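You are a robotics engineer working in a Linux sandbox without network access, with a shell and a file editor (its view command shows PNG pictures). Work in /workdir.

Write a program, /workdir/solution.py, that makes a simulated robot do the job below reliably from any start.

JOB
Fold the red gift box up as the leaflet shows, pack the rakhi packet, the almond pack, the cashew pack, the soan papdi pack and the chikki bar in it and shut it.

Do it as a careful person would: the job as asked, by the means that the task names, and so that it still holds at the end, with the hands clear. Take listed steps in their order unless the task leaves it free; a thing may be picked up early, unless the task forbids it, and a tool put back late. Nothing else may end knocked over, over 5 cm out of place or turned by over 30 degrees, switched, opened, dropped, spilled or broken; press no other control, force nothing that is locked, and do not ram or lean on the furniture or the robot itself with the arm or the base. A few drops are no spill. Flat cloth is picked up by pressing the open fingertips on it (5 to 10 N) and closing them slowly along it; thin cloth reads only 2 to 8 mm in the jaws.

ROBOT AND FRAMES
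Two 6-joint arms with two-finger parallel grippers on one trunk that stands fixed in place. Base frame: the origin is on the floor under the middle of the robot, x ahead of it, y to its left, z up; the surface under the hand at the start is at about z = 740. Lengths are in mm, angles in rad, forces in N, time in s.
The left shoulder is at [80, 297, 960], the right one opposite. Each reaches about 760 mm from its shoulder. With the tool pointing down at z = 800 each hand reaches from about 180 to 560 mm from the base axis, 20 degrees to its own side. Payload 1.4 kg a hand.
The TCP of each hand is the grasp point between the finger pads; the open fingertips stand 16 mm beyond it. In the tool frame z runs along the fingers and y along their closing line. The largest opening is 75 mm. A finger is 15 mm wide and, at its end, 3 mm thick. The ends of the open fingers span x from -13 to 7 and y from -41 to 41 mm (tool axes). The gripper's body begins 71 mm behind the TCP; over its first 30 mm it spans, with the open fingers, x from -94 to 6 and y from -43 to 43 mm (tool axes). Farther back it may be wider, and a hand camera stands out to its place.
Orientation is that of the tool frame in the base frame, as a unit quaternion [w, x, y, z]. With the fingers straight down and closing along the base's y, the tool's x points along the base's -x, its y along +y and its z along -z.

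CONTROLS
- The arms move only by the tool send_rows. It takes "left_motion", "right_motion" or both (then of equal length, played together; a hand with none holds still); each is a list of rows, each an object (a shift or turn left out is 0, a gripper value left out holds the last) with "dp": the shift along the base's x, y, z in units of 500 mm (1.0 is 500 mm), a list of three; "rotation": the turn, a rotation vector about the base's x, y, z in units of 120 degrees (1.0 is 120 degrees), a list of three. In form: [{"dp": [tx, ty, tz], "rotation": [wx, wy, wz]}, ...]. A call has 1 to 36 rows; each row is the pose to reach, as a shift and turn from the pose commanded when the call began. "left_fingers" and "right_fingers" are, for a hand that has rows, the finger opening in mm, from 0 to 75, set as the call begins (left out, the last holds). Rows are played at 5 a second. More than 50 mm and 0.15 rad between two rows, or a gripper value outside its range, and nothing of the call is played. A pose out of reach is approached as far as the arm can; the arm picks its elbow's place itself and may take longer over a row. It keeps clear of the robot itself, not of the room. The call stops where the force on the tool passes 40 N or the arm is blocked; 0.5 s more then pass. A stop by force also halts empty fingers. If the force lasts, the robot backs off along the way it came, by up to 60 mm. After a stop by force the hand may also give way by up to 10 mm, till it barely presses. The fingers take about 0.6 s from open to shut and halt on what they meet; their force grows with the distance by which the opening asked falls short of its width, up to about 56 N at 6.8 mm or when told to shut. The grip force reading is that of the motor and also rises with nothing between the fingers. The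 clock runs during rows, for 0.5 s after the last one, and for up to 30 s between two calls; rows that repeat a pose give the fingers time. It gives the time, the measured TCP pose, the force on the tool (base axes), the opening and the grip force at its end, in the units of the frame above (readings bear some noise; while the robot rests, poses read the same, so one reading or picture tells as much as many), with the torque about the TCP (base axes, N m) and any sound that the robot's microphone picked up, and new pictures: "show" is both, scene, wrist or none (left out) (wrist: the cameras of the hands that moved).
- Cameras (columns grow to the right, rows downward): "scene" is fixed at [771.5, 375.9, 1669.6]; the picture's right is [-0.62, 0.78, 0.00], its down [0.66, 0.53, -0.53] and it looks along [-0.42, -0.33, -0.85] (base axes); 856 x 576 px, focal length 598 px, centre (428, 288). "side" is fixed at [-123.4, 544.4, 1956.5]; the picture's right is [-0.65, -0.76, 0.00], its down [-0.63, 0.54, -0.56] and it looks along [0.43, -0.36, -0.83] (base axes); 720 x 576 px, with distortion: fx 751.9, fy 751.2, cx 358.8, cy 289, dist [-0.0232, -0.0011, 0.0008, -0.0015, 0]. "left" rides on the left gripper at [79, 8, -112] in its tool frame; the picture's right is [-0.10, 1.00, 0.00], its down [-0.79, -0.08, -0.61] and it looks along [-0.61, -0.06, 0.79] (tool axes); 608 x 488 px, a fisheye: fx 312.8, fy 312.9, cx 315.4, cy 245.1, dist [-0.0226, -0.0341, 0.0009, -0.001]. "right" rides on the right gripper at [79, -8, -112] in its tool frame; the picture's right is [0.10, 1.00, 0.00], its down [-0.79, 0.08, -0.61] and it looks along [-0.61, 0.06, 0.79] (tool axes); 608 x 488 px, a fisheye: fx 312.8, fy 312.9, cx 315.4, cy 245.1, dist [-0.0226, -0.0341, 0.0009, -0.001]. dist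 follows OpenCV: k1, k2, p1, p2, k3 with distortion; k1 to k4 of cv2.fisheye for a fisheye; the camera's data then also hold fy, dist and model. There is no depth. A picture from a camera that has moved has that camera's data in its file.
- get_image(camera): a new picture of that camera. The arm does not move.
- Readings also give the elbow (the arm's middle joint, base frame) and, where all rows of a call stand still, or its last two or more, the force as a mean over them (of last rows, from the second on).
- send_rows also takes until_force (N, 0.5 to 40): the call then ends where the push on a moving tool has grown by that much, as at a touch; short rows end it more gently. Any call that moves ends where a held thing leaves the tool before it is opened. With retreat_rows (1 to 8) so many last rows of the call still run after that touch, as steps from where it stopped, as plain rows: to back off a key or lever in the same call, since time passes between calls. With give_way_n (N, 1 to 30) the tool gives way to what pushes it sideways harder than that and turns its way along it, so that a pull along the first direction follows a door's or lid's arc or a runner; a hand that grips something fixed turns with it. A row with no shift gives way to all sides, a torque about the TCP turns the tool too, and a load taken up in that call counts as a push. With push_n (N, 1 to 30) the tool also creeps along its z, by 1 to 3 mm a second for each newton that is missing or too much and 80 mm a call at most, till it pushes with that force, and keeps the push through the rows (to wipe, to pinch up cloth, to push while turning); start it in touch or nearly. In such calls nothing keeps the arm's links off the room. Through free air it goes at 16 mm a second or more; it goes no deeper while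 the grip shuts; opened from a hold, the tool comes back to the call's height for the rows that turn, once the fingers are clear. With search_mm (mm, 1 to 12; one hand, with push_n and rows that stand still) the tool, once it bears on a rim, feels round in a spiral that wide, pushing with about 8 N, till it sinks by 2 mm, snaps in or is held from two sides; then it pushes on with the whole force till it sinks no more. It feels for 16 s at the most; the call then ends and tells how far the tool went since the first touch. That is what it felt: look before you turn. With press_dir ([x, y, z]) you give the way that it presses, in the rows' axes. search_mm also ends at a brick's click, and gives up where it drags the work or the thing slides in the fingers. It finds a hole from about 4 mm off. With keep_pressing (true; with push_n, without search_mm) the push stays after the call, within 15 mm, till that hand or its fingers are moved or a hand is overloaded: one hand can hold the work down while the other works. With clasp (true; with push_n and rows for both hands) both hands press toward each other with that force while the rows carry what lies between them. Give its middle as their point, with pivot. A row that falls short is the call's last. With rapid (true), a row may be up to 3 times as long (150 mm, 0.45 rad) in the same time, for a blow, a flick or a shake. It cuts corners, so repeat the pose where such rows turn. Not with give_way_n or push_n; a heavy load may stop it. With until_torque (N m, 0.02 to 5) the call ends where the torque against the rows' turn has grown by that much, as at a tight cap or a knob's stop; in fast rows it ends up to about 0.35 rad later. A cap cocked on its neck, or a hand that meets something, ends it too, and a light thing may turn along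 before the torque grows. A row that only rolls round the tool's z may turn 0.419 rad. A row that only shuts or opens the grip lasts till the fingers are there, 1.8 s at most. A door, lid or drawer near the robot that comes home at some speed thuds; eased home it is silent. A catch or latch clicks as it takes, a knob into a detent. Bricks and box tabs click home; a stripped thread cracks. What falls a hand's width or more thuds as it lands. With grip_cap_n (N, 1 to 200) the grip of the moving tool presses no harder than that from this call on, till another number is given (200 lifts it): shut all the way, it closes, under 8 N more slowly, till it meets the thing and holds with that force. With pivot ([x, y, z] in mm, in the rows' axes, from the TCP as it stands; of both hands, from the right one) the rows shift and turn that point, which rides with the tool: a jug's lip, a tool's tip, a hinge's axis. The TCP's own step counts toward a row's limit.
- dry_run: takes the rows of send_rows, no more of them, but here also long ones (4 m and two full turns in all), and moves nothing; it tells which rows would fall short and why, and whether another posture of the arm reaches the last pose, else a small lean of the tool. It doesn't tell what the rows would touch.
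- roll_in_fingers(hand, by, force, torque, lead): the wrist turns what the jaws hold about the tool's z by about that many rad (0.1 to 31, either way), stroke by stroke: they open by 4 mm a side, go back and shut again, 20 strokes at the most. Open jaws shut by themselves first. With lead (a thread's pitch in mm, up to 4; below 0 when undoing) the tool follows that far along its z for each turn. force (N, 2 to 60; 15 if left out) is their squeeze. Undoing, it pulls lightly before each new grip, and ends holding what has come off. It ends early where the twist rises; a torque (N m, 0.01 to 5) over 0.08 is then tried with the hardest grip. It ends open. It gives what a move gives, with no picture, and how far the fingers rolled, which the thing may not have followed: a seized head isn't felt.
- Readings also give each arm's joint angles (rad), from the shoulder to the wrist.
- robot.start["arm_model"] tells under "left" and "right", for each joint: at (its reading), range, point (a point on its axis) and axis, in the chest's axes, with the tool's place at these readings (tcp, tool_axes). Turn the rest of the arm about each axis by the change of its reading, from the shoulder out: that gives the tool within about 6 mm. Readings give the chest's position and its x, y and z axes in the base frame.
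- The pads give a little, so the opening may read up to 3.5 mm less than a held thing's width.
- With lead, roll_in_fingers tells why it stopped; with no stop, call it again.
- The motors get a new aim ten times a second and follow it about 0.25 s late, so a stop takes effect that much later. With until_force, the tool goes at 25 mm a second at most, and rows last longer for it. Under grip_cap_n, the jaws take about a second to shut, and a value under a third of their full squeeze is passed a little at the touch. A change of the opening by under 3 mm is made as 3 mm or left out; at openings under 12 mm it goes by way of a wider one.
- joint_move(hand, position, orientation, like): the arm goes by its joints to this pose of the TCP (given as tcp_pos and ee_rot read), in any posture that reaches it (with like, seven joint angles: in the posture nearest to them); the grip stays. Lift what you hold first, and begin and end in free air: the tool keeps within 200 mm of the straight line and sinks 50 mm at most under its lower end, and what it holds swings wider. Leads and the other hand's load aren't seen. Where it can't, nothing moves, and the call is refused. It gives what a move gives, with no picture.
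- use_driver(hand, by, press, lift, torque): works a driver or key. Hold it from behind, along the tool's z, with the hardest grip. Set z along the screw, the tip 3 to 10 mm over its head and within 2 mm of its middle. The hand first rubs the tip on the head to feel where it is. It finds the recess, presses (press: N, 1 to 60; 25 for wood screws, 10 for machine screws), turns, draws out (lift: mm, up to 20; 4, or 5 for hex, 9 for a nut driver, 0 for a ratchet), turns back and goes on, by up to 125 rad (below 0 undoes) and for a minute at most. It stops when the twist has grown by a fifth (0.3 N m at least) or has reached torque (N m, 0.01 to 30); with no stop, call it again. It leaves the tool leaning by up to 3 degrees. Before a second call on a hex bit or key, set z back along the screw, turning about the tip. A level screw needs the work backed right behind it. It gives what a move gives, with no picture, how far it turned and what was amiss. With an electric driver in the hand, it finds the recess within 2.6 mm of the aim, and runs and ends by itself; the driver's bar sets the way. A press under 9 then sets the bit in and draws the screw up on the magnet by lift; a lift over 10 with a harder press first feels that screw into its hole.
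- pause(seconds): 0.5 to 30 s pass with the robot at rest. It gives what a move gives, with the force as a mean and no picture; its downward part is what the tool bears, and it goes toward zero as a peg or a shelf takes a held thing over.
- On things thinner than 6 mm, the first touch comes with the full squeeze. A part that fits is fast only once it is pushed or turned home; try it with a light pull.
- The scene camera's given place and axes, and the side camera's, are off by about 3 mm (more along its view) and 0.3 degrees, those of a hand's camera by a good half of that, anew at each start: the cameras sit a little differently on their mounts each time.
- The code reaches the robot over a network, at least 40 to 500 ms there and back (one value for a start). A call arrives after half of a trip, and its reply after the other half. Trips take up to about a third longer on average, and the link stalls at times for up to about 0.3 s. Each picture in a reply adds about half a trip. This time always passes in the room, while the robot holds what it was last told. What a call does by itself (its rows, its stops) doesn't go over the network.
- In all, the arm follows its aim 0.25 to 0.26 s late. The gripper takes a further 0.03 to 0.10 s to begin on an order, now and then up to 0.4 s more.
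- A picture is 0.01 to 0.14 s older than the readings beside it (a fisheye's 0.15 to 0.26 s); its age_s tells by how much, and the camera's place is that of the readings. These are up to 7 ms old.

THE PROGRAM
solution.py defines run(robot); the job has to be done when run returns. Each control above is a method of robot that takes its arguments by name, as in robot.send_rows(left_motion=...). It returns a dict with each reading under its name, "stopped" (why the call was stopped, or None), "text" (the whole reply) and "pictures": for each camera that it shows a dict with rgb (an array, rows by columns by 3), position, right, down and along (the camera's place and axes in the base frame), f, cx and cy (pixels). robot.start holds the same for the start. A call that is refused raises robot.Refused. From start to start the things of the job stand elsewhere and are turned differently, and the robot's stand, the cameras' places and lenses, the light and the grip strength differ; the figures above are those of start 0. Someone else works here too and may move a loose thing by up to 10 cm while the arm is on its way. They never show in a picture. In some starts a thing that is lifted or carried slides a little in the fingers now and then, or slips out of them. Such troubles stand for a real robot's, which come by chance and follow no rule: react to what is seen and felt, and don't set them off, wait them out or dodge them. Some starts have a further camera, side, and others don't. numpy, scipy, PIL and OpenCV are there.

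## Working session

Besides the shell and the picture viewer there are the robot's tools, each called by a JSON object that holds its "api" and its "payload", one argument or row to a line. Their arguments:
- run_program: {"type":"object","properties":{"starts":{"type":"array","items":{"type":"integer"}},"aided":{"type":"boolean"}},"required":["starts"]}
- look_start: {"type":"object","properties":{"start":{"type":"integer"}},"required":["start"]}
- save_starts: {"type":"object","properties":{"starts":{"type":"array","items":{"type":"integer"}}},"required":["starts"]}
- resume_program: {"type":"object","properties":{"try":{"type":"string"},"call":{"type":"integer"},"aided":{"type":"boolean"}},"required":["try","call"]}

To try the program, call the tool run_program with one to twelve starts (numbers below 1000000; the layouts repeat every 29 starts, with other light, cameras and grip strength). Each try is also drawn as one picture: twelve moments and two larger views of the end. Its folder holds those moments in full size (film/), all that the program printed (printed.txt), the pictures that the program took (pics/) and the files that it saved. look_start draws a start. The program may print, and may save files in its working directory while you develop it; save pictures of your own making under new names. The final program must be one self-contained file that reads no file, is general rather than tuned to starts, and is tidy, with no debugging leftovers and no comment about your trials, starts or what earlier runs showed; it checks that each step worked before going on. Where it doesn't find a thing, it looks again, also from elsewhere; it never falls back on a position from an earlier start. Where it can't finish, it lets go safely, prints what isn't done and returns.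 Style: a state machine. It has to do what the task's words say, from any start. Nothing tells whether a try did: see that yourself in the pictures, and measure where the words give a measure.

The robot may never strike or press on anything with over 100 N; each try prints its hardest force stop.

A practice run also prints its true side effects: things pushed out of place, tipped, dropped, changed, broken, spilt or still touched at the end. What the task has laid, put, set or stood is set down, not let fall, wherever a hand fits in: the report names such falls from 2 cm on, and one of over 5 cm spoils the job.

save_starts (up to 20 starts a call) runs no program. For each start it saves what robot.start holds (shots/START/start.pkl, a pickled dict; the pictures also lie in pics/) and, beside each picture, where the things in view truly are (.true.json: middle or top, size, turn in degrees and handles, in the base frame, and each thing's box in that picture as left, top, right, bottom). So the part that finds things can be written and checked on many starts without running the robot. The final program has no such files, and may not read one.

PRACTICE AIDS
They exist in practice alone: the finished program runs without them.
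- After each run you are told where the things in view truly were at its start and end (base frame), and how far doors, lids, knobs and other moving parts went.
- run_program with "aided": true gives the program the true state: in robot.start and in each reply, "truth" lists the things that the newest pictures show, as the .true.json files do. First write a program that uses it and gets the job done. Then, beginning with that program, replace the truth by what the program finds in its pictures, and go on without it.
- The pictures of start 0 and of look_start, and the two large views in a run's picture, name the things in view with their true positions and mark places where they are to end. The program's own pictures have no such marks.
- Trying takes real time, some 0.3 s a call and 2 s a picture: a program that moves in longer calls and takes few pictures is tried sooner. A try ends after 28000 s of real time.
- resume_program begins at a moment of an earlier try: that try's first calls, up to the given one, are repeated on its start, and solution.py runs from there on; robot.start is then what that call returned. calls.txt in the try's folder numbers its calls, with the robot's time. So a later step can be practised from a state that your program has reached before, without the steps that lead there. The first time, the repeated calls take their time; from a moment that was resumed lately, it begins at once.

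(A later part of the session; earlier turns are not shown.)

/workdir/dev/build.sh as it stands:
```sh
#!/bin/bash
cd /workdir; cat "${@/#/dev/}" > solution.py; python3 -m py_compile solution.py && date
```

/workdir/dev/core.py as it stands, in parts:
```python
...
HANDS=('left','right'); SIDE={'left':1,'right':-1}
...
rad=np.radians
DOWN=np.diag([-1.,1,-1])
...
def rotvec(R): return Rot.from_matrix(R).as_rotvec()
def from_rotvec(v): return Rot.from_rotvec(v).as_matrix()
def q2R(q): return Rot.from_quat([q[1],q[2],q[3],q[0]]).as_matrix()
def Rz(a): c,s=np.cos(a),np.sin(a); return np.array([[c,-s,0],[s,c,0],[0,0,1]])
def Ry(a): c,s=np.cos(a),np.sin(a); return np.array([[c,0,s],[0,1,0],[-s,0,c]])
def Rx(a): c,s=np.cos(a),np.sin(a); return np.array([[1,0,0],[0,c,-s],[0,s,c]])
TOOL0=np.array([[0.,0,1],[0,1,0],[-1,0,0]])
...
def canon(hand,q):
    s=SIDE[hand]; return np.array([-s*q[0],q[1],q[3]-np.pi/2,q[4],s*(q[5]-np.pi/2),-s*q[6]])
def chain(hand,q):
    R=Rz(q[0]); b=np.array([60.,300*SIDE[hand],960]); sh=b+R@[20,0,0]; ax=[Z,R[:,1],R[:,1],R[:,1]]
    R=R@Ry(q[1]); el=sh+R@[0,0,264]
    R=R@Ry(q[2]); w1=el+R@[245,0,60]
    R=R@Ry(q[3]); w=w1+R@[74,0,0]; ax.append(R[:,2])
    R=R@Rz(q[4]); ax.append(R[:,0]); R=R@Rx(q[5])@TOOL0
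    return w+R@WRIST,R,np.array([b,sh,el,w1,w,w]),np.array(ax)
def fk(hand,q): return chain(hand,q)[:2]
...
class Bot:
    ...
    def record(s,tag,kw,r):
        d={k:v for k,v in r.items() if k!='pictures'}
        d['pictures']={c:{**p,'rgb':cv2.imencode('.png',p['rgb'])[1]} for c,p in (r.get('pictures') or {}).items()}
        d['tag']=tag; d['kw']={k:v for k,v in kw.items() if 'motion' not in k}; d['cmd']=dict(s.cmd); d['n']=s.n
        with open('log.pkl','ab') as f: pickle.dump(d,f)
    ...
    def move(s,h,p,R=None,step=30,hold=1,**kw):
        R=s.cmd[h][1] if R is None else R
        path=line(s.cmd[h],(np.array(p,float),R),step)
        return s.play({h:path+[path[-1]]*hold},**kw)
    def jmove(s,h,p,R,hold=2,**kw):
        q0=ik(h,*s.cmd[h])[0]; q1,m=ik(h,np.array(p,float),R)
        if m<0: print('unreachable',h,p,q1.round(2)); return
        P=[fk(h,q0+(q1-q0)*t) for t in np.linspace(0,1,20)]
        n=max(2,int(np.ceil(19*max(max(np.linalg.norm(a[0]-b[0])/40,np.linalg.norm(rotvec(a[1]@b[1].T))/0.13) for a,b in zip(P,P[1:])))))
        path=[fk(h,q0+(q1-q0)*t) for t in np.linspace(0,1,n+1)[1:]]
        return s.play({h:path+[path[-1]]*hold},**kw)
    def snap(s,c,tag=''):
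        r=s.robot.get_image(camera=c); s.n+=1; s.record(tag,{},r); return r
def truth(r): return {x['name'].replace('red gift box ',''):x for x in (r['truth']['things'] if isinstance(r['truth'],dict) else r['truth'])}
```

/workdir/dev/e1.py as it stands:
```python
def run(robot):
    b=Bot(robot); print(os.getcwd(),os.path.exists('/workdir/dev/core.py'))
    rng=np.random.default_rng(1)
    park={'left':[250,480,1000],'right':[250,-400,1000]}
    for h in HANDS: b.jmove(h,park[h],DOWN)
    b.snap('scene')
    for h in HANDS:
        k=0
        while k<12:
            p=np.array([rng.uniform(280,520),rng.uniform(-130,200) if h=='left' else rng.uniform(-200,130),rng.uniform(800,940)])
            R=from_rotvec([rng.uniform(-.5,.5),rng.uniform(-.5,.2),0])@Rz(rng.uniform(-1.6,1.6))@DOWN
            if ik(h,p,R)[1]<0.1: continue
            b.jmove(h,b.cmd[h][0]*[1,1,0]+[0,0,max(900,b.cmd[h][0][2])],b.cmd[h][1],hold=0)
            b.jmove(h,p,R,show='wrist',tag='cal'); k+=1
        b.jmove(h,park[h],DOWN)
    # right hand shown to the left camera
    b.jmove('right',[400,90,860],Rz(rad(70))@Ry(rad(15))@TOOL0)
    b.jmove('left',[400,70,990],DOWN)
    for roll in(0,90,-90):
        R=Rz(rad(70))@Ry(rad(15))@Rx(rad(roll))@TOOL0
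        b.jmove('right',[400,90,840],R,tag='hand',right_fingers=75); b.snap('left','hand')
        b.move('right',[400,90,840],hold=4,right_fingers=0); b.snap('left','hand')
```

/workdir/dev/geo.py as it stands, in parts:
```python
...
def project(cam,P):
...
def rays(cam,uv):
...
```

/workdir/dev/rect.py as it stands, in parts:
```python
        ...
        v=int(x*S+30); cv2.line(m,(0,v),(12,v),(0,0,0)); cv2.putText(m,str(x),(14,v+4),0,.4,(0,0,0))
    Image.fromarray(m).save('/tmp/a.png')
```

```bash
cd /workdir; cat > dev/lg.py <<'E'
import sys,glob; sys.path.insert(0,'/workdir/dev')
from core import *
from geo import *
from PIL import Image
np.set_printoptions(precision=1,suppress=True,linewidth=220)
def rundir(n): return sorted(glob.glob(f'/workdir/runs/{int(n):03d}_*'))[0] if n is not None else sorted(glob.glob('/workdir/runs/*'))[-1]
def load(n=None):
    L=[]
    with open(rundir(n)+'/log.pkl','rb') as f:
        while True:
            try: L.append(pickle.load(f))
            except EOFError: return L
def pic(d,c): p=dict(d['pictures'][c]); p['rgb']=cv2.imdecode(p['rgb'],1); return p
def sheet(ims,cols=3,scale=1,path='/tmp/a.png',gain=1):
    h=max(i.shape[0] for i in ims); w=max(i.shape[1] for i in ims)
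    ims=[np.pad(i,((0,h-i.shape[0]),(0,w-i.shape[1]),(0,0))) for i in ims]; ims+=[ims[0]*0]*(-len(ims)%cols)
    g=np.vstack([np.hstack(ims[i:i+cols]) for i in range(0,len(ims),cols)])
    g=np.clip(g*float(gain),0,255).astype('u1')
    Image.fromarray(cv2.resize(g,None,fx=scale,fy=scale,interpolation=cv2.INTER_AREA)).save(path)
def label(im,t): im=np.ascontiguousarray(im); cv2.putText(im,str(t),(5,22),0,.7,(255,255,0),2); return im
E
python3 - <<'E'
import sys; sys.path.insert(0,'dev')
from lg import *
L=load(4); last=None
for d in L:
    t=truth(d) if 'truth' in d else {}
    b=t.get('red gift box'); c=b and (b['centre'],b['yaw'])
    if c!=last: print(d['n'],d.get('time_s'),d['tag'],c,d.get('left_tcp_pos'),d.get('right_tcp_pos'),d.get('left_contact_force'),d.get('right_contact_force'))
    last=c
print(L[3].keys())
for d in L:
    if d['tag']=='cal':
        h=list(d['pictures'])[0]; print(h,(np.array(d[h+'_tcp_pos'])-d['cmd'][h][0]),np.degrees(rotvec(q2R(d[h+'_ee_rot'])@d['cmd'][h][1].T)),d[h+'_mean force'],end=' | ')
ims=[label(pic(d,c)['rgb'],d['n']) for d in L for c in d['pictures'] if d['tag']=='cal']
sheet(ims[::2],4,0.6)
E
```

```text
0 0.0 start ([408.0, 62.0, 742.0], -170.0) [304.3, 367.8, 977.4] [311.0, -367.3, 953.0] [0.5, -1.0, 0.5] [0.3, 0.1, 0.6]
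63 135.0 hand ([456.0, 65.0, 742.0], -162.0) [249.0, 481.1, 999.6] [401.0, 88.7, 835.7] [1.2, -0.2, -0.3] [1.7, -0.3, 0.2]
dict_keys(['stopped', 'text', 'taken', 'truth', 'pictures', 'tag', 'kw', 'cmd', 'n'])
left [ 1.2 -0.4  2.6] [-0.4 -0.2  0. ] [-0.54, 0.25, 0.95] | left [-0.4 -0.2  3.3] [-0.1 -0.9 -0.5] [-1.97, 0.68, -0.34] | left [ 1.3 -1.6 -2.9] [-0.   0.8  0.5] [2.33, -0.86, -0.38] | left [-2.8  0.2  1.7] [ 0.6 -0.1 -0.4] [-3.48, 0.81, -0.08] | left [ 2.4  3.1 -2.8] [0.4 0.3 0.5] [2.58, -0.69, -0.66] | left [0.7 1.5 4.3] [-0.8 -0.2  0.4] [-3.99, 4.08, -1.37] | left [ 0.8 -0.6 -0.8] [ 0.   0.4 -0.7] [1.08, -1.66, 0.54] | left [-0.5 -0.5  1.1] [-0.6 -0.1  0.5] [-1.34, 3.03, -0.55] | left [-1.7 -0.6  2.2] [ 0.5 -0.2 -0.5] [-1.82, 0.61, -0.25] | left [-0.7 -3.1  1.9] [-0.1 -0.2  0.2] [-2.06, 0.78, -0.05] | left [-0.4  0.3 -7.3] [ 1.   0.8 -0.2] [3.01, -2.1, -0.37] | left [ 0.3  0.4 -3. ] [-0.1  0.5 -0. ] [1.68, -1.25, -0.21] | right [-2.  -0.6  1.4] [0.4 0.1 0.1] [-2.75, -0.74, -0.2] | right [-1.3 -1.6 -2.3] [ 0.2  0.5 -0.3] [1.74, 0.98, -0.37] | right [-2.4  0.2  2.7] [-0.5 -0.2  0.4] [-2.67, -1.71, 0.52] | right [ 0.1 -1.7  2.4] [-0.  -0.2  0. ] [-2.21, -2.43, 0.39] | right [-0.6  1.5  4. ] [ 0.2 -0.4 -0.1] [-1.33, -0.41, 0.76] | right [ 0.8 -0.5 -0.8] [-0.1  0.6 -0.3] [1.83, 1.22, -0.74] | right [-0.1 -0.2  2.9] [ 0.3 -0.7  0.3] [-2.85, -1.81, 0.28] | right [-1.9 -0.1 -5.1] [-0.5  0.9 -0.4] [2.28, 1.54, -1.28] | right [0.5 0.  4.4] [ 1.  -0.2 -0.2] [-2.56, -3.27, 0.03] | right [-0.9 -1.8 -2.4] [-0.7  0.6  0.1] [2.28, 1.82, 0.04] | right [-1.3 -3.6  0.5] [-0.3 -0.1 -0.1] [-2.18, -3.5, -0.37] | right [-0.   1.9 -1.1] [0.  0.5 0.2] [0.61, 2.02, 0.31] | 
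```

View /tmp/a.png

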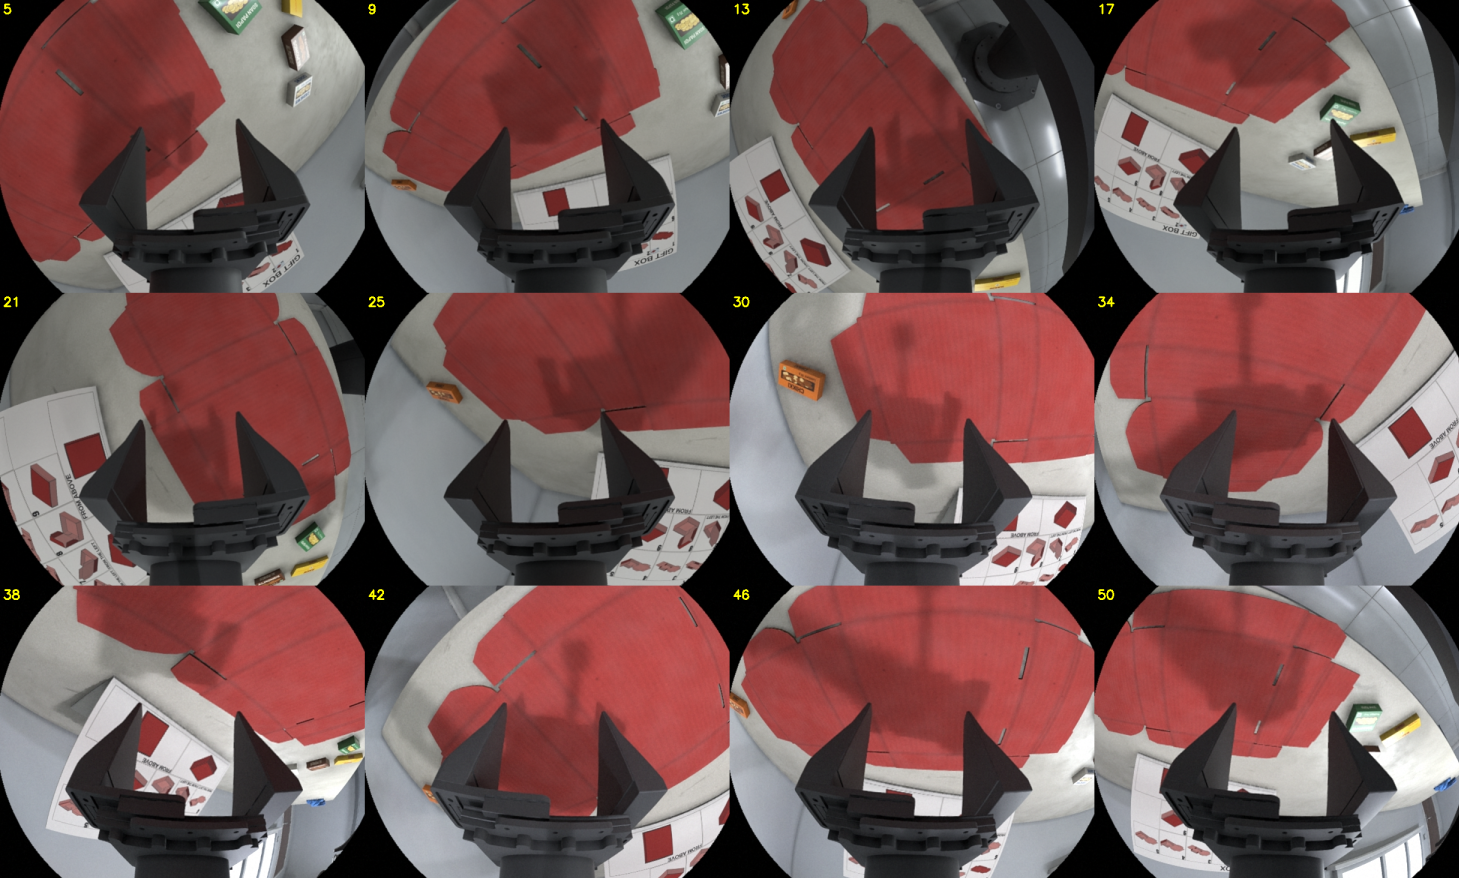

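```bash
cd /workdir; python3 - <<'E'
import sys; sys.path.insert(0,'dev')
from lg import *
L=load(4); D={d['n']:d for d in L}
a=pic(D[34],'right')['rgb'][60:220,30:230]; b=pic(D[5],'left')['rgb'][60:220,220:420]
sheet([cv2.resize(i,None,fx=4,fy=4,interpolation=cv2.INTER_CUBIC) for i in(a,b)],2)
for d in L[54:]:
    if 'time_s' in d: print(d['n'],d['time_s'],d['right_tcp_pos'],d['right_contact_force'],[l for l in d['text'].split('\n') if 'sound' in l or 'heard' in l])
E
```

```text
54 118.1 [403.0, 90.2, 864.9] [0.3, 0.9, 1.7] []
55 119.6 [402.4, 89.7, 843.9] [0.7, 0.1, 2.1] []
57 122.0 [401.8, 89.6, 843.3] [-1.2, -0.8, 1.0] []
59 126.1 [397.5, 90.1, 840.8] [-2.0, -1.9, 1.9] []
61 128.6 [397.8, 89.9, 841.3] [-0.9, -0.5, 1.1] []
63 135.0 [401.0, 88.7, 835.7] [1.7, -0.3, 0.2] []
65 138.0 [400.6, 89.1, 836.1] [0.6, 1.6, -1.0] []
```

View /tmp/a.png

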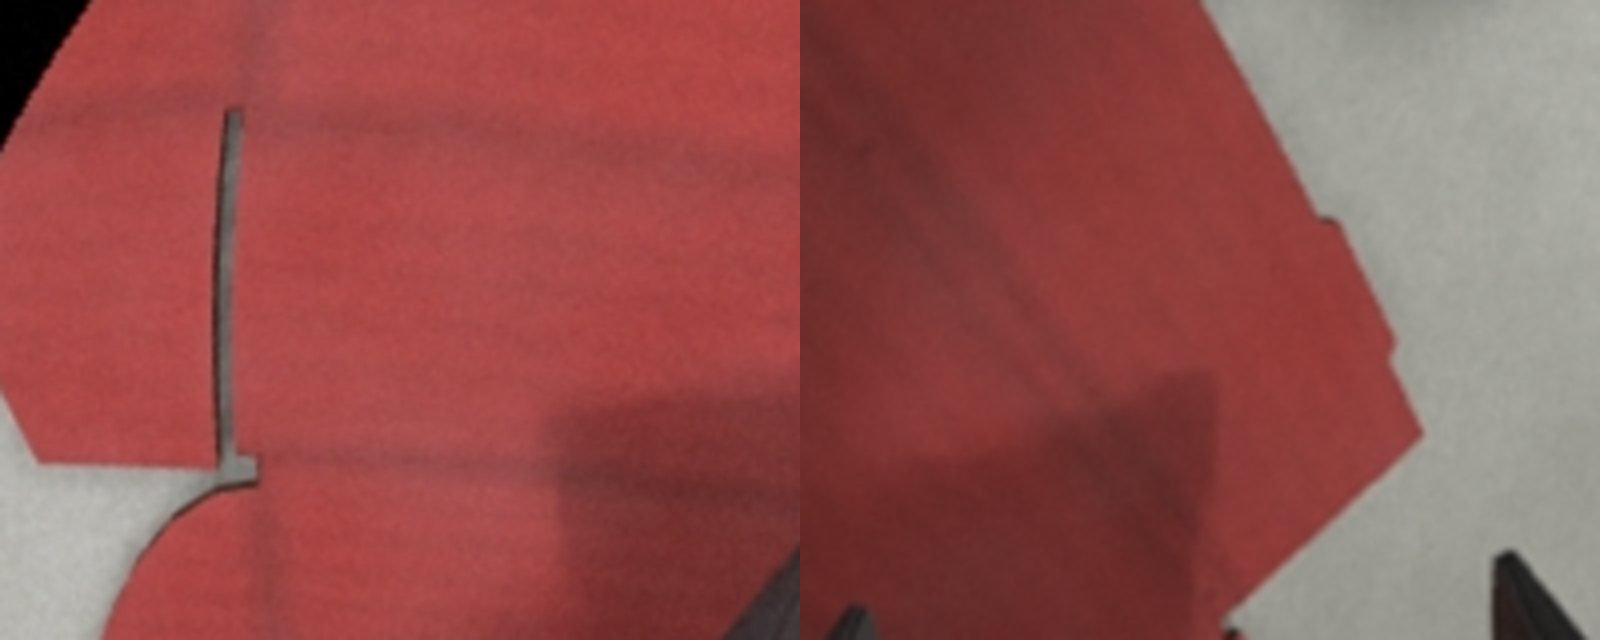

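View /workdir/runs/004_start12/film.png

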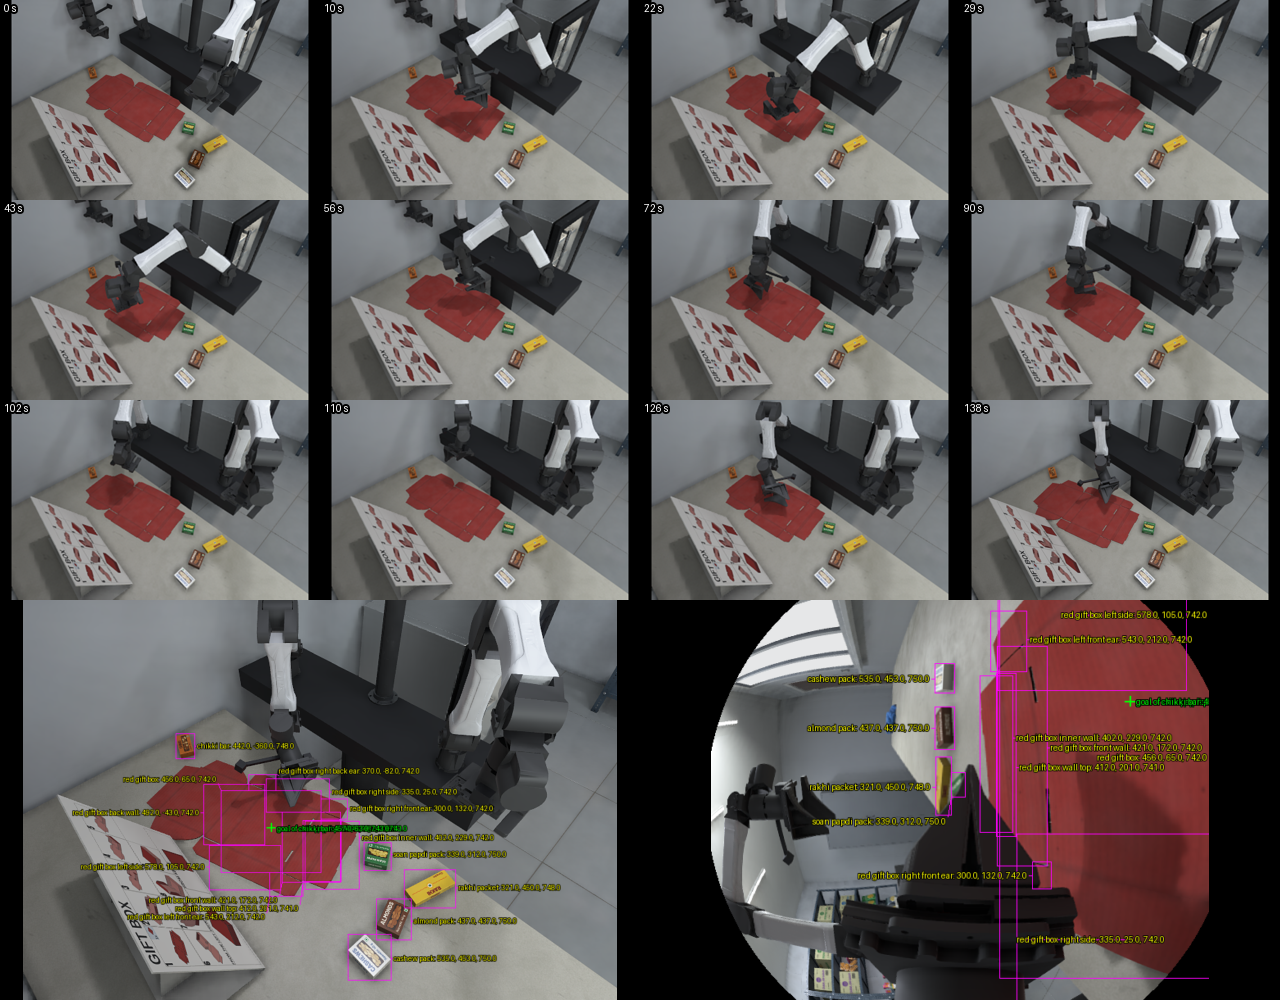

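```bash
cd /workdir; cat > dev/carton.py <<'E'
from core import *  #DEV
from geo import *  #DEV
TABLE=740.; THICK=2.8
def _both(half): return half+[(-x,y) for x,y in half[::-1]]
def _mirror(poly,s): return [(s*x,y) for x,y in poly]
# name: parent, outline on the flat blank, a point of the crease, the way from the crease to the free edge
PANELS={'floor':(None,_both([(101.5,-86.6),(101.5,86.5)]),None,None),
 'front':('floor',_both([(102.5,-139.7),(102.5,-86.6)]),(0,-86.6),(0,-1)),
 'top':('front',_both([(99,-146.4),(99.5,-139.7)]),(0,-139.7),(0,-1)),
 'inner':('top',_both([(39.5,-198.3),(40.5,-201.3),(71.5,-201.3),(72.5,-198.3),(96,-198.3),(99,-146.4)]),(0,-146.4),(0,-1)),
 'back':('floor',_both([(101.3,86.5),(101.3,139.5)]),(0,86.5),(0,1)),
 'lid':('back',_both([(97.2,139.5),(97.2,302.7)]),(0,139.5),(0,1)),
 'flap':('lid',_both([(93,302.7),(80.5,347.6)]),(0,302.7),(0,1))}
for _s,_n in((1,'+'),(-1,'-')):
    PANELS['side'+_n]=('floor',_mirror([(101.5,-83.3),(154.7,-83.3),(154.7,83.3),(101.5,83.3)],_s),(_s*101.5,0),(_s,0))
    for _e,_k in((-1,'fore'),(1,'aft')):
        PANELS[_k+_n]=('side'+_n,[(_s*x,_e*y) for x,y in[(105,83.3),(152.8,83.3),(152.8,124),(143.3,143.6),(105,143.6)]],(0,_e*83.3),(0,_e))
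    PANELS['wing'+_n]=('lid',_mirror([(97.2,146),(104,147.3),(112,152.3),(121,160.5),(131,174),(142.2,195),(142.2,278.5),(97.2,296.5)],_s),(_s*97.2,0),(_s,0))
NAMES=list(PANELS); FOLDS=NAMES[1:]
def frames(ang):
    """per panel (R,t): flat-blank coordinates (z=0 mid-card) to box coordinates"""
    F={'floor':(np.eye(3),np.array([0,0,THICK/2]))}
    for n in FOLDS:
        par,_,o,d=PANELS[n]; a=ang.get(n,0.); o=np.array([*o,0.])
        Q=Rx(a*d[1]) if d[1] else Ry(-a*d[0])
        R,t=F[par]; F[n]=(R@Q,t+R@(o-Q@o))
    return F
def _raster(poly,grow=0):
    m=np.zeros((1200,700),'u1'); cv2.fillPoly(m,[np.round((np.array(poly)+[175,220])*2*16).astype('i4')],1,shift=4); return m
MASKS={n:_raster(PANELS[n][1]) for n in NAMES}
def inside(n,P):
    i=np.round((P[:,0]+175)*2).astype(int); j=np.round((P[:,1]+220)*2).astype(int)
    ok=(i>=0)&(i<700)&(j>=0)&(j<1200); out=np.zeros(len(P),bool); out[ok]=MASKS[n][j[ok],i[ok]]>0; return out
def _edge_points(step=4.):
    rows=[]
    for k,n in enumerate(NAMES):
        poly=np.array(PANELS[n][1],float); area=np.sum(poly[:,0]*np.roll(poly[:,1],-1)-poly[:,1]*np.roll(poly[:,0],-1))
        for a,b in zip(poly,np.roll(poly,-1,0)):
            L=np.linalg.norm(b-a); m=int(L/step)
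            t=(b-a)/L; nrm=np.array([t[1],-t[0]])*np.sign(area)
            for s in (np.arange(m)+.5)/max(m,1): rows.append([k,*(a+(b-a)*s),*nrm])
    return np.array(rows)
EDGES=_edge_points(); EP=EDGES[:,0].astype(int)
def world_frames(pose,ang):
    B=Rz(pose[2]); o=np.array([pose[0],pose[1],TABLE])
    return {n:(B@R,o+B@t) for n,(R,t) in frames(ang).items()}
def first_hit(W,o,D):
    """for rays from o: distance to, and index of, the nearest panel"""
    best=np.full(len(D),np.inf); who=np.full(len(D),-1)
    for k,n in enumerate(NAMES):
        R,t=W[n]; oo=R.T@(o-t); dd=D@R; dz=np.where(abs(dd[:,2])<1e-6,1e-6,dd[:,2])
        for off in(-THICK/2,THICK/2):
            s=np.clip((off-oo[2])/dz,-1,1e4); ok=(s>0)&(s<best)&inside(n,oo+dd*s[:,None]); best[ok]=s[ok]; who[ok]=k
    return best,who
def moved(cam,d,centre=None):
    c=dict(cam); Q=from_rotvec(d[3:]); p=np.asarray(cam['position']); o=p if centre is None else centre
    c['position']=o+Q@(p-o)+d[:3]
    for k in('right','down','along'): c[k]=Q@cam[k]
    return c
def redness(rgb):
    f=rgb.astype('f4'); return (f[...,0]-np.maximum(f[...,1],f[...,2]))/(f[...,0]+12)
def sample(img,uv): return cv2.remap(img,(uv[...,0]-.5).astype('f4'),(uv[...,1]-.5).astype('f4'),cv2.INTER_LINEAR)
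def outline(W,cam):
    """silhouette points of the model against the room: local points, panel, pixel, outward pixel normal"""
    o=np.asarray(cam['position']); Rs=np.array([W[n][0] for n in NAMES])[EP]; ts=np.array([W[n][1] for n in NAMES])[EP]
    loc=np.c_[EDGES[:,1:3],np.zeros(len(EP))]; nl=np.c_[EDGES[:,3:5],np.zeros(len(EP))]
    v=np.einsum('nji,nj->ni',Rs,o-ts)-loc
    loc[:,2]=np.sign(v[:,2])*THICK/2*np.where((v*nl).sum(1)>0,-1,1)
    P=np.einsum('nij,nj->ni',Rs,loc)+ts; T=np.einsum('nij,nj->ni',Rs,np.cross(nl,Z)); N=np.einsum('nij,nj->ni',Rs,nl)
    uv=project(cam,P); t=project(cam,P+T)-uv; n=np.c_[t[:,1],-t[:,0]]; n/=np.linalg.norm(n,axis=1)[:,None]+1e-9
    n*=np.sign(((project(cam,P+N)-uv)*n).sum(1))[:,None]
    h,w=cam['rgb'].shape[:2]
    ok=(uv[:,0]>4)&(uv[:,0]<w-4)&(uv[:,1]>4)&(uv[:,1]<h-4)&((P-o)@cam['along']>20)
    for k in(2,5): ok&=first_hit(W,o,rays(cam,uv+k*n))[1]<0
    return loc[ok],EP[ok],uv[ok],n[ok]
def find_edges(cam,uv,n,reach):
    s=np.arange(-reach-4,reach+4.01,.5); pts=uv[:,None]+n[:,None]*s[None,:,None]
    red=sample(cam['red'],pts); col=sample(cam['smooth'],pts); blocked=sample(cam['blocked'],pts)>0
    c=np.cumsum(np.clip((red-.12)/.2,0,1),1); m=len(s); i=np.arange(8,m-8)
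    score=((c[:,i-1]-c[:,i-8])-(c[:,i+8]-c[:,i+1]))/7-.15*abs(s[i])/reach
    j=i[score.argmax(1)]; r=np.arange(len(uv)); good=score.max(1)>.45
    win=j[:,None]+np.arange(-8,9); good&=~blocked[r[:,None],win].any(1)
    prof=col[r[:,None],win]; a=prof[:,:3].mean(1); b=prof[:,-3:].mean(1)
    w=np.clip(((prof-b[:,None])*(a-b)[:,None]).sum(2)/(((a-b)**2).sum(1)[:,None]+1),0,1)
    d=s[j]+(w.sum(1)-8.5)*.5
    return uv+n*d[:,None],good
def prepare(cam,blocked=None):
    cam=dict(cam); f=cv2.GaussianBlur(cam['rgb'].astype('f4'),(0,0),.7); cam['smooth']=f; cam['red']=redness(f)
    b=np.zeros(f.shape[:2],'u1')
    if cam.get('model')=='fisheye':
        yy,xx=np.mgrid[:f.shape[0],:f.shape[1]]; b[np.hypot(xx-cam['cx'],yy-cam['cy'])>300]=1
        b[(f.max(2)<62)&(cam['red']<.15)&(yy>180)]=1
    cam['blocked']=b; return cam
def fit_camera(cam,pose,ang={},reaches=(40,25,12,6,3,3)):
    W=world_frames(pose,ang); d=np.zeros(6); sig=np.array([10,10,10,.08,.08,.08])
    for reach in reaches:
        loc,pan,uv,n=outline(W,moved(cam,d)); tgt,good=find_edges(cam,uv,n,reach)
        P=np.array([W[NAMES[k]][0]@l+W[NAMES[k]][1] for l,k in zip(loc[good],pan[good])]); tgt=tgt[good]; n=n[good]
        f=lambda d:((project(moved(cam,d),P)-tgt)*n).sum(1)
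        for _ in range(4):
            r=f(d); J=np.array([(f(d+e*sig*.01)-r)/.01 for e in np.eye(6)]).T
            w=1/(1+(r/max(.7,reach/4))**2)/max(1,reach/4)**2
            H=(J.T*w)@J+np.eye(6); d=d-np.linalg.solve(H,(J.T*w)@r+d/sig)*sig
    r=f(d); return d,np.sqrt(np.diag(np.linalg.inv(H)))*sig,r,(P,tgt,n)
def draw(cam,pose,ang,color=(0,255,255),im=None):
    W=world_frames(pose,ang); im=np.ascontiguousarray(cam['rgb']).copy() if im is None else im
    for n in NAMES:
        poly=np.array(PANELS[n][1],float); R,t=W[n]
        pts=np.vstack([a+(b-a)*np.linspace(0,1,8)[:,None] for a,b in zip(poly,np.roll(poly,-1,0))])
        P=np.c_[pts,np.zeros(len(pts))]@R.T+t
        if ((P-cam['position'])@cam['along']).min()<5: continue
        cv2.polylines(im,[np.round((project(cam,P)-.5)*16).astype('i4')],False,color,1,cv2.LINE_AA,4)
    return im
E
cat > dev/a1.py <<'E'
from lg import *
from carton import *
import time
L=load(4); pose=np.array([408,62,rad(-170)])
ims=[];out=[]
for d in L:
    if d['tag']!='cal': continue
    h=list(d['pictures'])[0]; cam=prepare(pic(d,h)); t=time.time()
    e,sd,r,obs=fit_camera(cam,pose)
    p=np.array(d[h+'_tcp_pos']); c=moved(cam,e); Q=from_rotvec(e[3:]); tip=c['position']+Q@(p-cam['position'])
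    print(h,d['n'],'dTCP',tip-p,'rot',np.degrees(e[3:]),'sd',sd[:3],len(r),'%.2f'%np.median(abs(r)),'%.1fs'%(time.time()-t),np.degrees(canon(h,d[h+'_joint angles'])).round(0))
    ims.append(draw(c,pose,{})); out.append((h,d,e,obs))
pickle.dump(out,open('/tmp/cal4.pkl','wb'))
sheet(ims[1::4],3,0.8)
E
cd dev; python3 a1.py
```

```text
left 5 dTCP [ 2.5  6.8 -1.4] rot [ 0.6  2.9 -1.1] sd [0.9 0.9 1.3] 151 0.07 0.1s [-30.  36.   8.  45.  30. -16.]
left 7 dTCP [ 1.   4.4 -4.2] rot [ 0.7  1.7 -1.6] sd [0.8 0.8 0.5] 191 0.11 0.1s [-25.  59. -45.  65. -25. -34.]
left 9 dTCP [ 2.2  8.  -4.9] rot [ 0.9  2.3 -1.6] sd [0.4 0.4 0.4] 280 0.11 0.1s [-33.  15.  31.  23.  10. -14.]
left 11 dTCP [-0.6  1.3 -5.6] rot [ 0.4  1.9 -1.9] sd [1.7 1.7 1. ] 117 0.09 0.1s [ -16.   29.   10.   27.   -6. -103.]
left 13 dTCP [ 2.   7.1 -4.5] rot [ 0.9  1.6 -1.3] sd [0.8 0.9 1.2] 208 0.07 0.1s [-31.   9.  42.  23. -19. -99.]
left 15 dTCP [ 2.2  6.6 -5.4] rot [ 1.4  2.3 -1.2] sd [1.1 0.8 0.4] 271 0.14 0.1s [-40.  51. -45.  78.   5. -87.]
left 17 dTCP [ 1.2  4.3 -2.9] rot [ 1.3  2.9 -1.4] sd [1.2 1.1 1.4] 181 0.12 0.1s [-38.   3.  31.  49.  26. -91.]
left 19 dTCP [ 4.4  8.5 -2.6] rot [ 1.5  2.4 -0.8] sd [0.4 0.7 0.5] 215 0.11 0.1s [-50.  29.  -4.  71.  34. -49.]
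left 21 dTCP [ 0.4  2.  -3.7] rot [ 0.6  1.7 -1.5] sd [1.1 0.5 0.3] 264 0.12 0.1s [ -22.   47.  -20.   51.  -24. -101.]
left 23 dTCP [ 1.9  1.8 -1.6] rot [-0.3  2.1 -1.4] sd [0.6 0.4 0.5] 291 0.12 0.1s [-16.  47. -33.  73. -15.  36.]
left 25 dTCP [ 0.8  8.6 -9.4] rot [ 1.7  1.7 -1.6] sd [1.3 1.1 0.4] 188 0.11 0.1s [-39.  45. -13.  27. -10. -27.]
left 27 dTCP [ 4.   8.5 -1.3] rot [ 0.8  2.2 -1. ] sd [0.3 0.4 0.3] 305 0.11 0.1s [-43.  34.   2.  62.  11. -31.]
right 30 dTCP [ 0.9 -4.2 -2.4] rot [-3.   1.4  3.2] sd [1.1 0.8 0.6] 161 0.08 0.1s [ 19.  44. -17.  63.  -5.  27.]
right 32 dTCP [ 5.5 -6.6 -2.3] rot [-4.1  0.5  2.8] sd [0.2 0.3 0.4] 290 0.10 0.1s [ 41.  17.  29.  39. -18.  26.]
right 34 dTCP [-1.2 -5.8 -7.8] rot [-4.3  0.5  2.9] sd [0.8 0.4 0.2] 198 0.12 0.1s [ 34.  35.   9.  29. -12.  99.]
right 36 dTCP [  2.3  -7.3 -11.5] rot [-3.9 -0.9  2.6] sd [0.6 0.5 0.2] 219 0.10 0.1s [ 39.  39.  -1.  37.   7. 104.]
right 38 dTCP [ 2.7 -1.8 -6.3] rot [-4.2 -0.1  1.9] sd [0.8 0.5 0.6] 174 0.10 0.1s [ 26.  39.  -4.  25.   7. -14.]
right 40 dTCP [ 5.6 -3.8 -5.6] rot [-4.  -1.2  2.2] sd [0.4 0.2 0.6] 210 0.13 0.1s [ 43.  14.  36.  18.   6. -43.]
right 42 dTCP [ 1.8 -5.5 -5.6] rot [-2.5  0.2  3.8] sd [0.8 0.4 0.5] 146 0.12 0.1s [ 33.  49. -13.  62.   5.  71.]
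right 44 dTCP [  1.8  -4.1 -12.1] rot [-4.3 -0.1  1.9] sd [1.5 1.2 0.6] 148 0.07 0.1s [24. 30. 23.  2.  9. 63.]
right 46 dTCP [ 7.1 -8.3 -5.3] rot [-4.2 -0.3  2.8] sd [0.5 0.6 0.3] 185 0.10 0.1s [ 49.  50. -18.  50. -12.  52.]
right 48 dTCP [ 4.4 -3.5 -3.2] rot [-2.8  0.3  3.7] sd [0.5 0.4 0.4] 286 0.12 0.1s [34. 27.  7. 63. -4. 15.]
right 50 dTCP [10.2 -7.9 -8. ] rot [-4.  -1.5  2.7] sd [0.7 0.9 1. ] 233 0.12 0.1s [ 56.  41. -17.  49.   2.  36.]
right 52 dTCP [ 5.2 -1.4 -2.7] rot [-4.4 -0.7  2.7] sd [0.4 0.4 0.6] 241 0.15 0.1s [ 49.  -3.  40.  35. -13. -36.]
```

View /tmp/a.png

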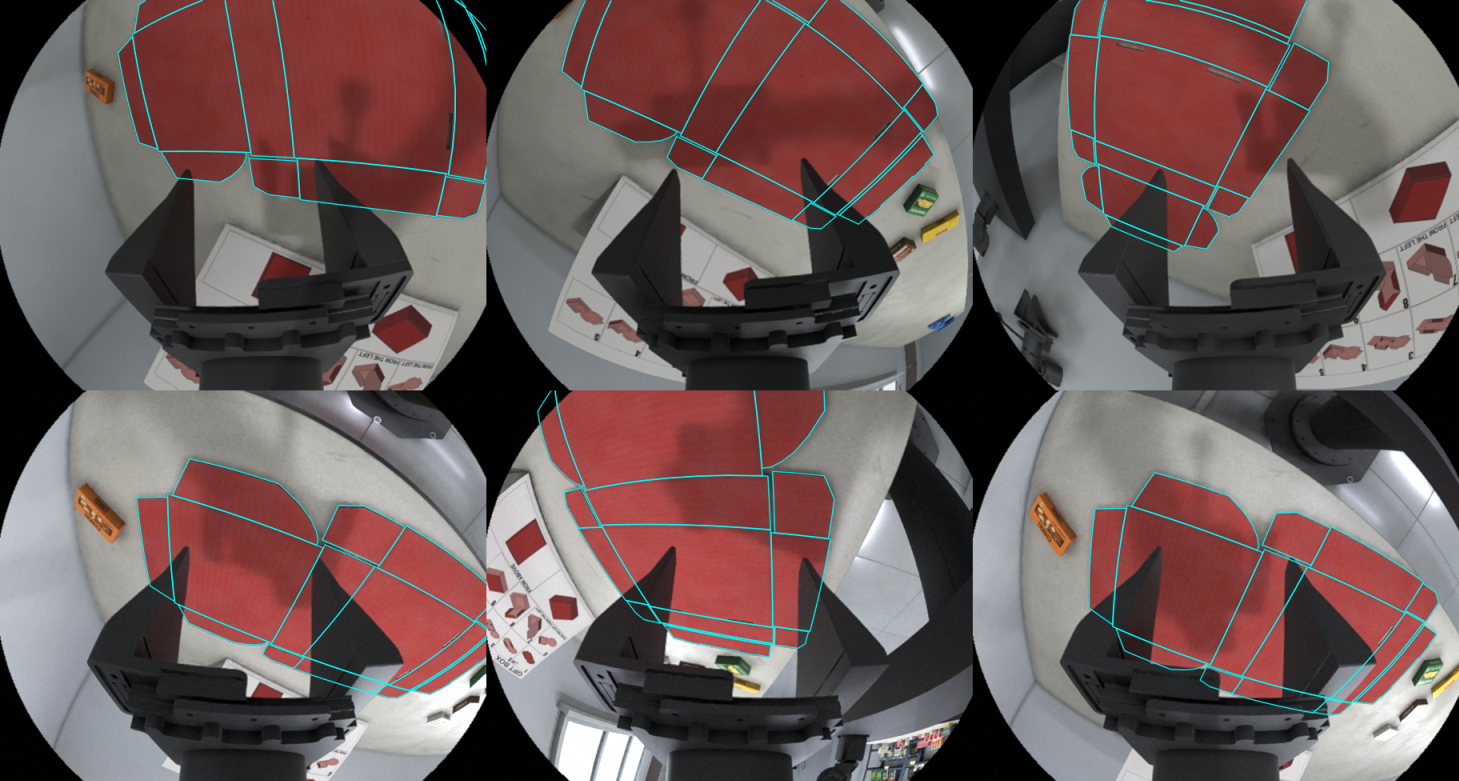

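```bash
cd /workdir/dev; cat > a2.py <<'E'
from lg import *
from carton import *
from scipy.optimize import least_squares
out=pickle.load(open('/tmp/cal4.pkl','rb'))
np.set_printoptions(precision=2,suppress=True,linewidth=220)
def grav(h,q):
    p,R,pts,ax=chain(h,q)
    ms=[(1.5,(pts[1]+pts[2])/2,1),(1.0,(pts[2]+pts[3])/2,2),(.45,(pts[3]+pts[4])/2,3),(.4,pts[4]+R@[0,0,20],4),(.7,pts[4]+R@[5,0,90],5)]
    return np.array([sum(np.cross((c-pts[j])/1e3,[0,0,-9.81*m])@ax[j] for m,c,k in ms if k>=j) for j in range(6)])
for mode in('off','off+grav','off+grav+base','off+grav+scale'):
  for h in HANDS:
    O=[o for o in out if o[0]==h]
    def camd(x,d):
        q=canon(h,d[h+'_joint angles']); p0,R0=fk(h,q)
        dq=x[:6].copy()
        if 'grav' in mode: dq+=x[12:18]*grav(h,q)
        if 'scale' in mode: dq+=x[18:24]*(q-[0,.5,0,.8,0,0])
        p,R=fk(h,q+dq); c=np.array(d['pictures'][h]['position'])
        Q=R@from_rotvec(x[9:12])@R0.T; c2=p+R@(R0.T@(c-p0)+x[6:9])
        if 'base' in mode: B=from_rotvec(x[18:21]); o=np.array([60,300*SIDE[h],960]); Q=B@Q; c2=o+B@(c2-o)+x[21:24]*100
        c2=c2+[x[24],x[25],0]; Qz=Rz(x[26]); o=np.array([408,62,0]); c2=o+Qz@(c2-o); Q=Qz@Q
        return np.r_[c2-c,rotvec(Q)]
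    sig=np.r_[[.04]*6,[1.5]*3,[.003]*3,[.003]*6,[.01]*6,.3,.3,.005]
    def res(x):
        rr=[]
        for _,d,e,(P,t,n) in O:
            r=((project(moved(d['pictures'][h],camd(x,d)),P[::3])-t[::3])*n[::3]).sum(1); rr.append(r)
        return np.r_[np.concatenate(rr),x/sig]
    s=least_squares(res,np.zeros(27),x_scale=sig,loss='soft_l1'); x=s.x
    E=[]
    for _,d,e,_ in O:
        cam=d['pictures'][h]; p=np.array(d[h+'_tcp_pos']); m=camd(x,d)
        f=lambda e:e[:3]+from_rotvec(e[3:])@(p-cam['position'])
        E.append(np.r_[f(e)-f(m),np.degrees(e[3:]-m[3:])])
    print(mode,h,'off',np.degrees(x[:6]),'cam',x[6:9],np.degrees(x[9:12]),'g',np.degrees(x[12:18]),np.degrees(x[18:24]),'rms',np.sqrt(np.mean(np.square(E),0)))
    if mode=='off+grav': print(np.array(E))
E
python3 a2.py
```

```text
off left off [ 0.35  0.98 -0.22  2.12 -0.79  1.09] cam [ 1.13  2.12 -1.77] [ 0.38 -0.24 -0.02] g [-0. -0. -0.  0. -0.  0.] [-0.  0. -0.  0. -0. -0.] rms [1.59 1.23 1.42 0.28 0.43 0.28]
off right off [-0.01  0.37  0.87  1.21 -2.24 -3.3 ] cam [-0.84  0.46 -0.77] [ 0.08 -0.27 -0.03] g [-0.  0. -0.  0.  0. -0.] [-0. -0. -0. -0. -0.  0.] rms [1.35 1.29 1.05 0.2  0.42 0.23]
off+grav left off [ 0.34 -1.2   0.34  2.05 -0.92  1.16] cam [0.95 0.08 3.69] [ 0.07 -0.19  0.01] g [-0.    0.07  0.11  0.59  1.02  0.05] [ 0. -0. -0. -0. -0.  0.] rms [1.34 1.56 1.28 0.19 0.37 0.22]
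[[-1.44 -0.42  0.93  0.27 -0.15  0.17]
 [-1.72  0.14 -0.01  0.1  -0.42 -0.31]
 [-0.5   0.12  0.29  0.02 -0.16  0.06]
 [-2.16 -0.46  2.58 -0.28 -0.73 -0.45]
 [-0.43  1.44 -0.36  0.01 -0.1   0.1 ]
 [-0.67 -1.04 -0.19  0.18 -0.26  0.23]
 [-1.54 -4.12  2.25  0.37  0.21  0.01]
 [-1.03 -2.37 -0.71  0.22 -0.38  0.28]
 [-1.98 -0.77  1.6  -0.05 -0.5  -0.22]
 [-1.06 -1.14  1.47 -0.07 -0.29 -0.08]
 [-1.53  0.3  -0.69  0.11 -0.51 -0.02]
 [-0.17 -1.02 -1.04  0.18 -0.17  0.26]]
off+grav right off [-0.09 -0.11  0.68  1.49 -2.17 -3.35] cam [-0.8   0.98  2.67] [ 0.23 -0.26 -0.03] g [ 0.    0.01  0.01  0.39  0.38 -0.01] [ 0. -0.  0. -0.  0. -0.] rms [1.32 1.38 0.79 0.19 0.36 0.23]
[[-0.86 -0.13  1.15  0.12 -0.05 -0.23]
 [-0.3  -0.53 -0.68  0.   -0.19 -0.25]
 [-2.98  0.36  0.4   0.15 -0.61  0.38]
 [-1.17 -2.21 -0.85 -0.02 -0.67 -0.09]
 [-1.29  1.35  1.55 -0.1  -0.17  0.18]
 [-0.38 -0.13 -0.02 -0.37 -0.29 -0.07]
 [-0.73  0.03 -0.56  0.18 -0.42  0.05]
 [-0.86 -0.56 -0.22  0.17 -0.41  0.5 ]
 [-0.38 -1.47 -0.7  -0.09 -0.14 -0.15]
 [-1.    1.26 -1.16  0.03 -0.36  0.03]
 [ 0.22 -2.57 -0.33 -0.26  0.02  0.17]
 [-2.39  2.21  0.24 -0.32 -0.34  0.11]]
off+grav+base left off [ 0.34 -0.25  0.19  2.13 -1.14  1.13] cam [0.55 0.38 3.96] [ 0.14 -0.12  0.  ] g [0.   0.06 0.08 0.72 1.33 0.03] [-0.06 -0.92  0.02  6.63 -0.1  -0.45] rms [0.81 1.33 0.93 0.16 0.24 0.2 ]
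off+grav+base right off [-0.16  0.24  0.72  2.12 -1.86 -3.46] cam [-1.57  0.21  1.2 ] [ 0.07 -0.18 -0.01] g [ 0.    0.04 -0.1   0.46  0.43 -0.  ] [ 0.11 -1.2  -0.01  3.03  4.96 -3.62] rms [0.64 1.01 0.7  0.09 0.16 0.19]
off+grav+scale left off [ 0.31 -0.15 -0.74  2.29 -0.97  1.15] cam [ 1.68 -0.12  3.34] [ 0.03 -0.27  0.01] g [-0.    0.02  0.16  0.51  0.11  0.04] [-0.58  0.24  0.08 -0.07 -0.63  0.  ] rms [1.22 1.53 1.18 0.21 0.33 0.16]
off+grav+scale right off [ 0.5   0.64  1.16  1.63 -2.17 -3.47] cam [-0.98  0.96  1.39] [ 0.17 -0.32 -0.04] g [ 0.    0.06 -0.43  1.9   0.04  0.02] [-0.95 -0.61  0.26  1.74 -0.12  0.13] rms [1.22 1.03 0.98 0.14 0.34 0.29]
```

```bash
cd /workdir; cat > dev/e2.py <<'E'
def run(robot):
    b=Bot(robot)
    b.jmove('right',[380,-80,900],Rz(rad(30))@DOWN)
    for w in(75,40,10,0):
        b.move('right',[380,-80,900],hold=4,right_fingers=w,show='wrist',tag='own')
    for w in(75,0):
        b.move('left',b.cmd['left'][0],hold=4,left_fingers=w,show='wrist',tag='own')
    b.move('left',b.cmd['left'][0],hold=1,left_fingers=75)
    RL=Rz(rad(-60))@Ry(rad(40))@TOOL0
    b.jmove('left',[330,110,930],RL)
    for yaw,tilt in((30,0),(120,0),(-60,0),(75,0),(-15,0)):
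        for w in(0,75):
            b.jmove('right',[390,10,810],Rz(rad(yaw))@DOWN,right_fingers=w,hold=4); b.snap('left','hand')
E
dev/build.sh core.py e2.py
```

```text
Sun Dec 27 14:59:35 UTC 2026
```

{"api": "run_program", "payload": {
  "starts": [12]
}}

```text
start 12: the program ran to its end; ended at 57 s after 29 calls; force stops 0; side effects: none; picture: runs/005_start12/film.png
truly, at the start (base frame, mm): red gift box middle [408.0, 62.0, 742.0], turned -170.0 degrees; rakhi packet middle [321.0, 450.0, 748.0], turned -17.0 degrees; red gift box inside top [408.0, 61.0, 743.0], turned -170.0 degrees; almond pack middle [437.0, 437.0, 750.0], turned -163.0 degrees; cashew pack middle [535.0, 453.0, 750.0], turned -93.0 degrees; soan papdi pack middle [339.0, 312.0, 750.0], turned -61.0 degrees; chikki bar middle [442.0, -360.0, 748.0], turned -114.0 degrees; red gift box inner wall middle [377.0, 232.0, 742.0], turned to 0.0 degrees (shut 90.0, open 0.0); red gift box right lid wing middle [333.0, -180.0, 742.0], turned to 0.0 degrees (shut 90.0, open 0.0); red gift box lid flap middle [466.0, -257.0, 742.0], turned to -0.0 degrees (shut 90.0, open 0.0); red gift box wall top middle [382.0, 203.0, 742.0], turned to -0.0 degrees (shut 90.0, open 0.0); red gift box front wall middle [387.0, 174.0, 742.0], turned to -0.0 degrees (shut 90.0, open 0.0); red gift box right front ear middle [262.0, 150.0, 742.0], turned to -0.0 degrees (shut 90.0, open 0.0); red gift box lid middle [448.0, -155.0, 741.0], turned to 0.1 degrees (shut 90.0, open 0.0); red gift box left front ear middle [513.0, 196.0, 742.0], turned to -0.0 degrees (shut 90.0, open 0.0); red gift box right back ear middle [302.0, -72.0, 742.0], turned to -0.0 degrees (shut 90.0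, open 0.0)
truly, at the end (base frame, mm): red gift box middle [408.0, 62.0, 742.0], turned -170.0 degrees; rakhi packet middle [321.0, 450.0, 748.0], turned -17.0 degrees; red gift box inside top [408.0, 61.0, 743.0], turned -170.0 degrees; almond pack middle [437.0, 437.0, 750.0], turned -163.0 degrees; cashew pack middle [535.0, 453.0, 750.0], turned -93.0 degrees; soan papdi pack middle [339.0, 312.0, 750.0], turned -61.0 degrees; chikki bar middle [442.0, -360.0, 748.0], turned -114.0 degrees; red gift box back wall middle [428.0, -49.0, 742.0], turned to -0.1 degrees (shut 90.0, open 0.0); red gift box right side middle [282.0, 39.0, 742.0], turned to -0.0 degrees (shut 90.0, open 0.0); red gift box right back ear middle [302.0, -72.0, 742.0], turned to -0.0 degrees (shut 90.0, open 0.0); red gift box left side middle [534.0, 85.0, 742.0], turned to -0.0 degrees (shut 90.0, open 0.0); red gift box left back ear middle [554.0, -25.0, 742.0], turned to -0.0 degrees (shut 90.0, open 0.0); red gift box lid middle [448.0, -155.0, 741.0], turned to 0.1 degrees (shut 90.0, open 0.0); red gift box front wall middle [387.0, 174.0, 742.0], turned to -0.0 degrees (shut 90.0, open 0.0); red gift box right front ear middle [262.0, 150.0, 742.0], turned to -0.0 degrees (shut 90.0, open 0.0); red gift box right lid wing middle [333.0, -180.0, 742.0], turned to 0.0 degrees (shut 90.0, open 0.0)
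truly, parts that move: red gift box inner wall turns from 90 (shut) to 0 (open) degrees: 0 at the start, 0 to 0 on the way, 0 at the end; red gift box right lid wing turns from 90 (shut) to 0 (open) degrees: 0 at the start, 0 to 0 on the way, 0 at the end; red gift box lid flap turns from 90 (shut) to 0 (open) degrees: -0 at the start, -0 to -0 on the way, -0 at the end; red gift box wall top turns from 90 (shut) to 0 (open) degrees: -0 at the start, -0 to -0 on the way, -0 at the end; red gift box front wall turns from 90 (shut) to 0 (open) degrees: -0 at the start, -0 to -0 on the way, -0 at the end; red gift box right front ear turns from 90 (shut) to 0 (open) degrees: -0 at the start, -0 to -0 on the way, -0 at the end; red gift box lid turns from 90 (shut) to 0 (open) degrees: 0.1 at the start, 0.1 to 0.1 on the way, 0.1 at the end; red gift box left front ear turns from 90 (shut) to 0 (open) degrees: -0 at the start, -0 to -0 on the way, -0 at the end
```

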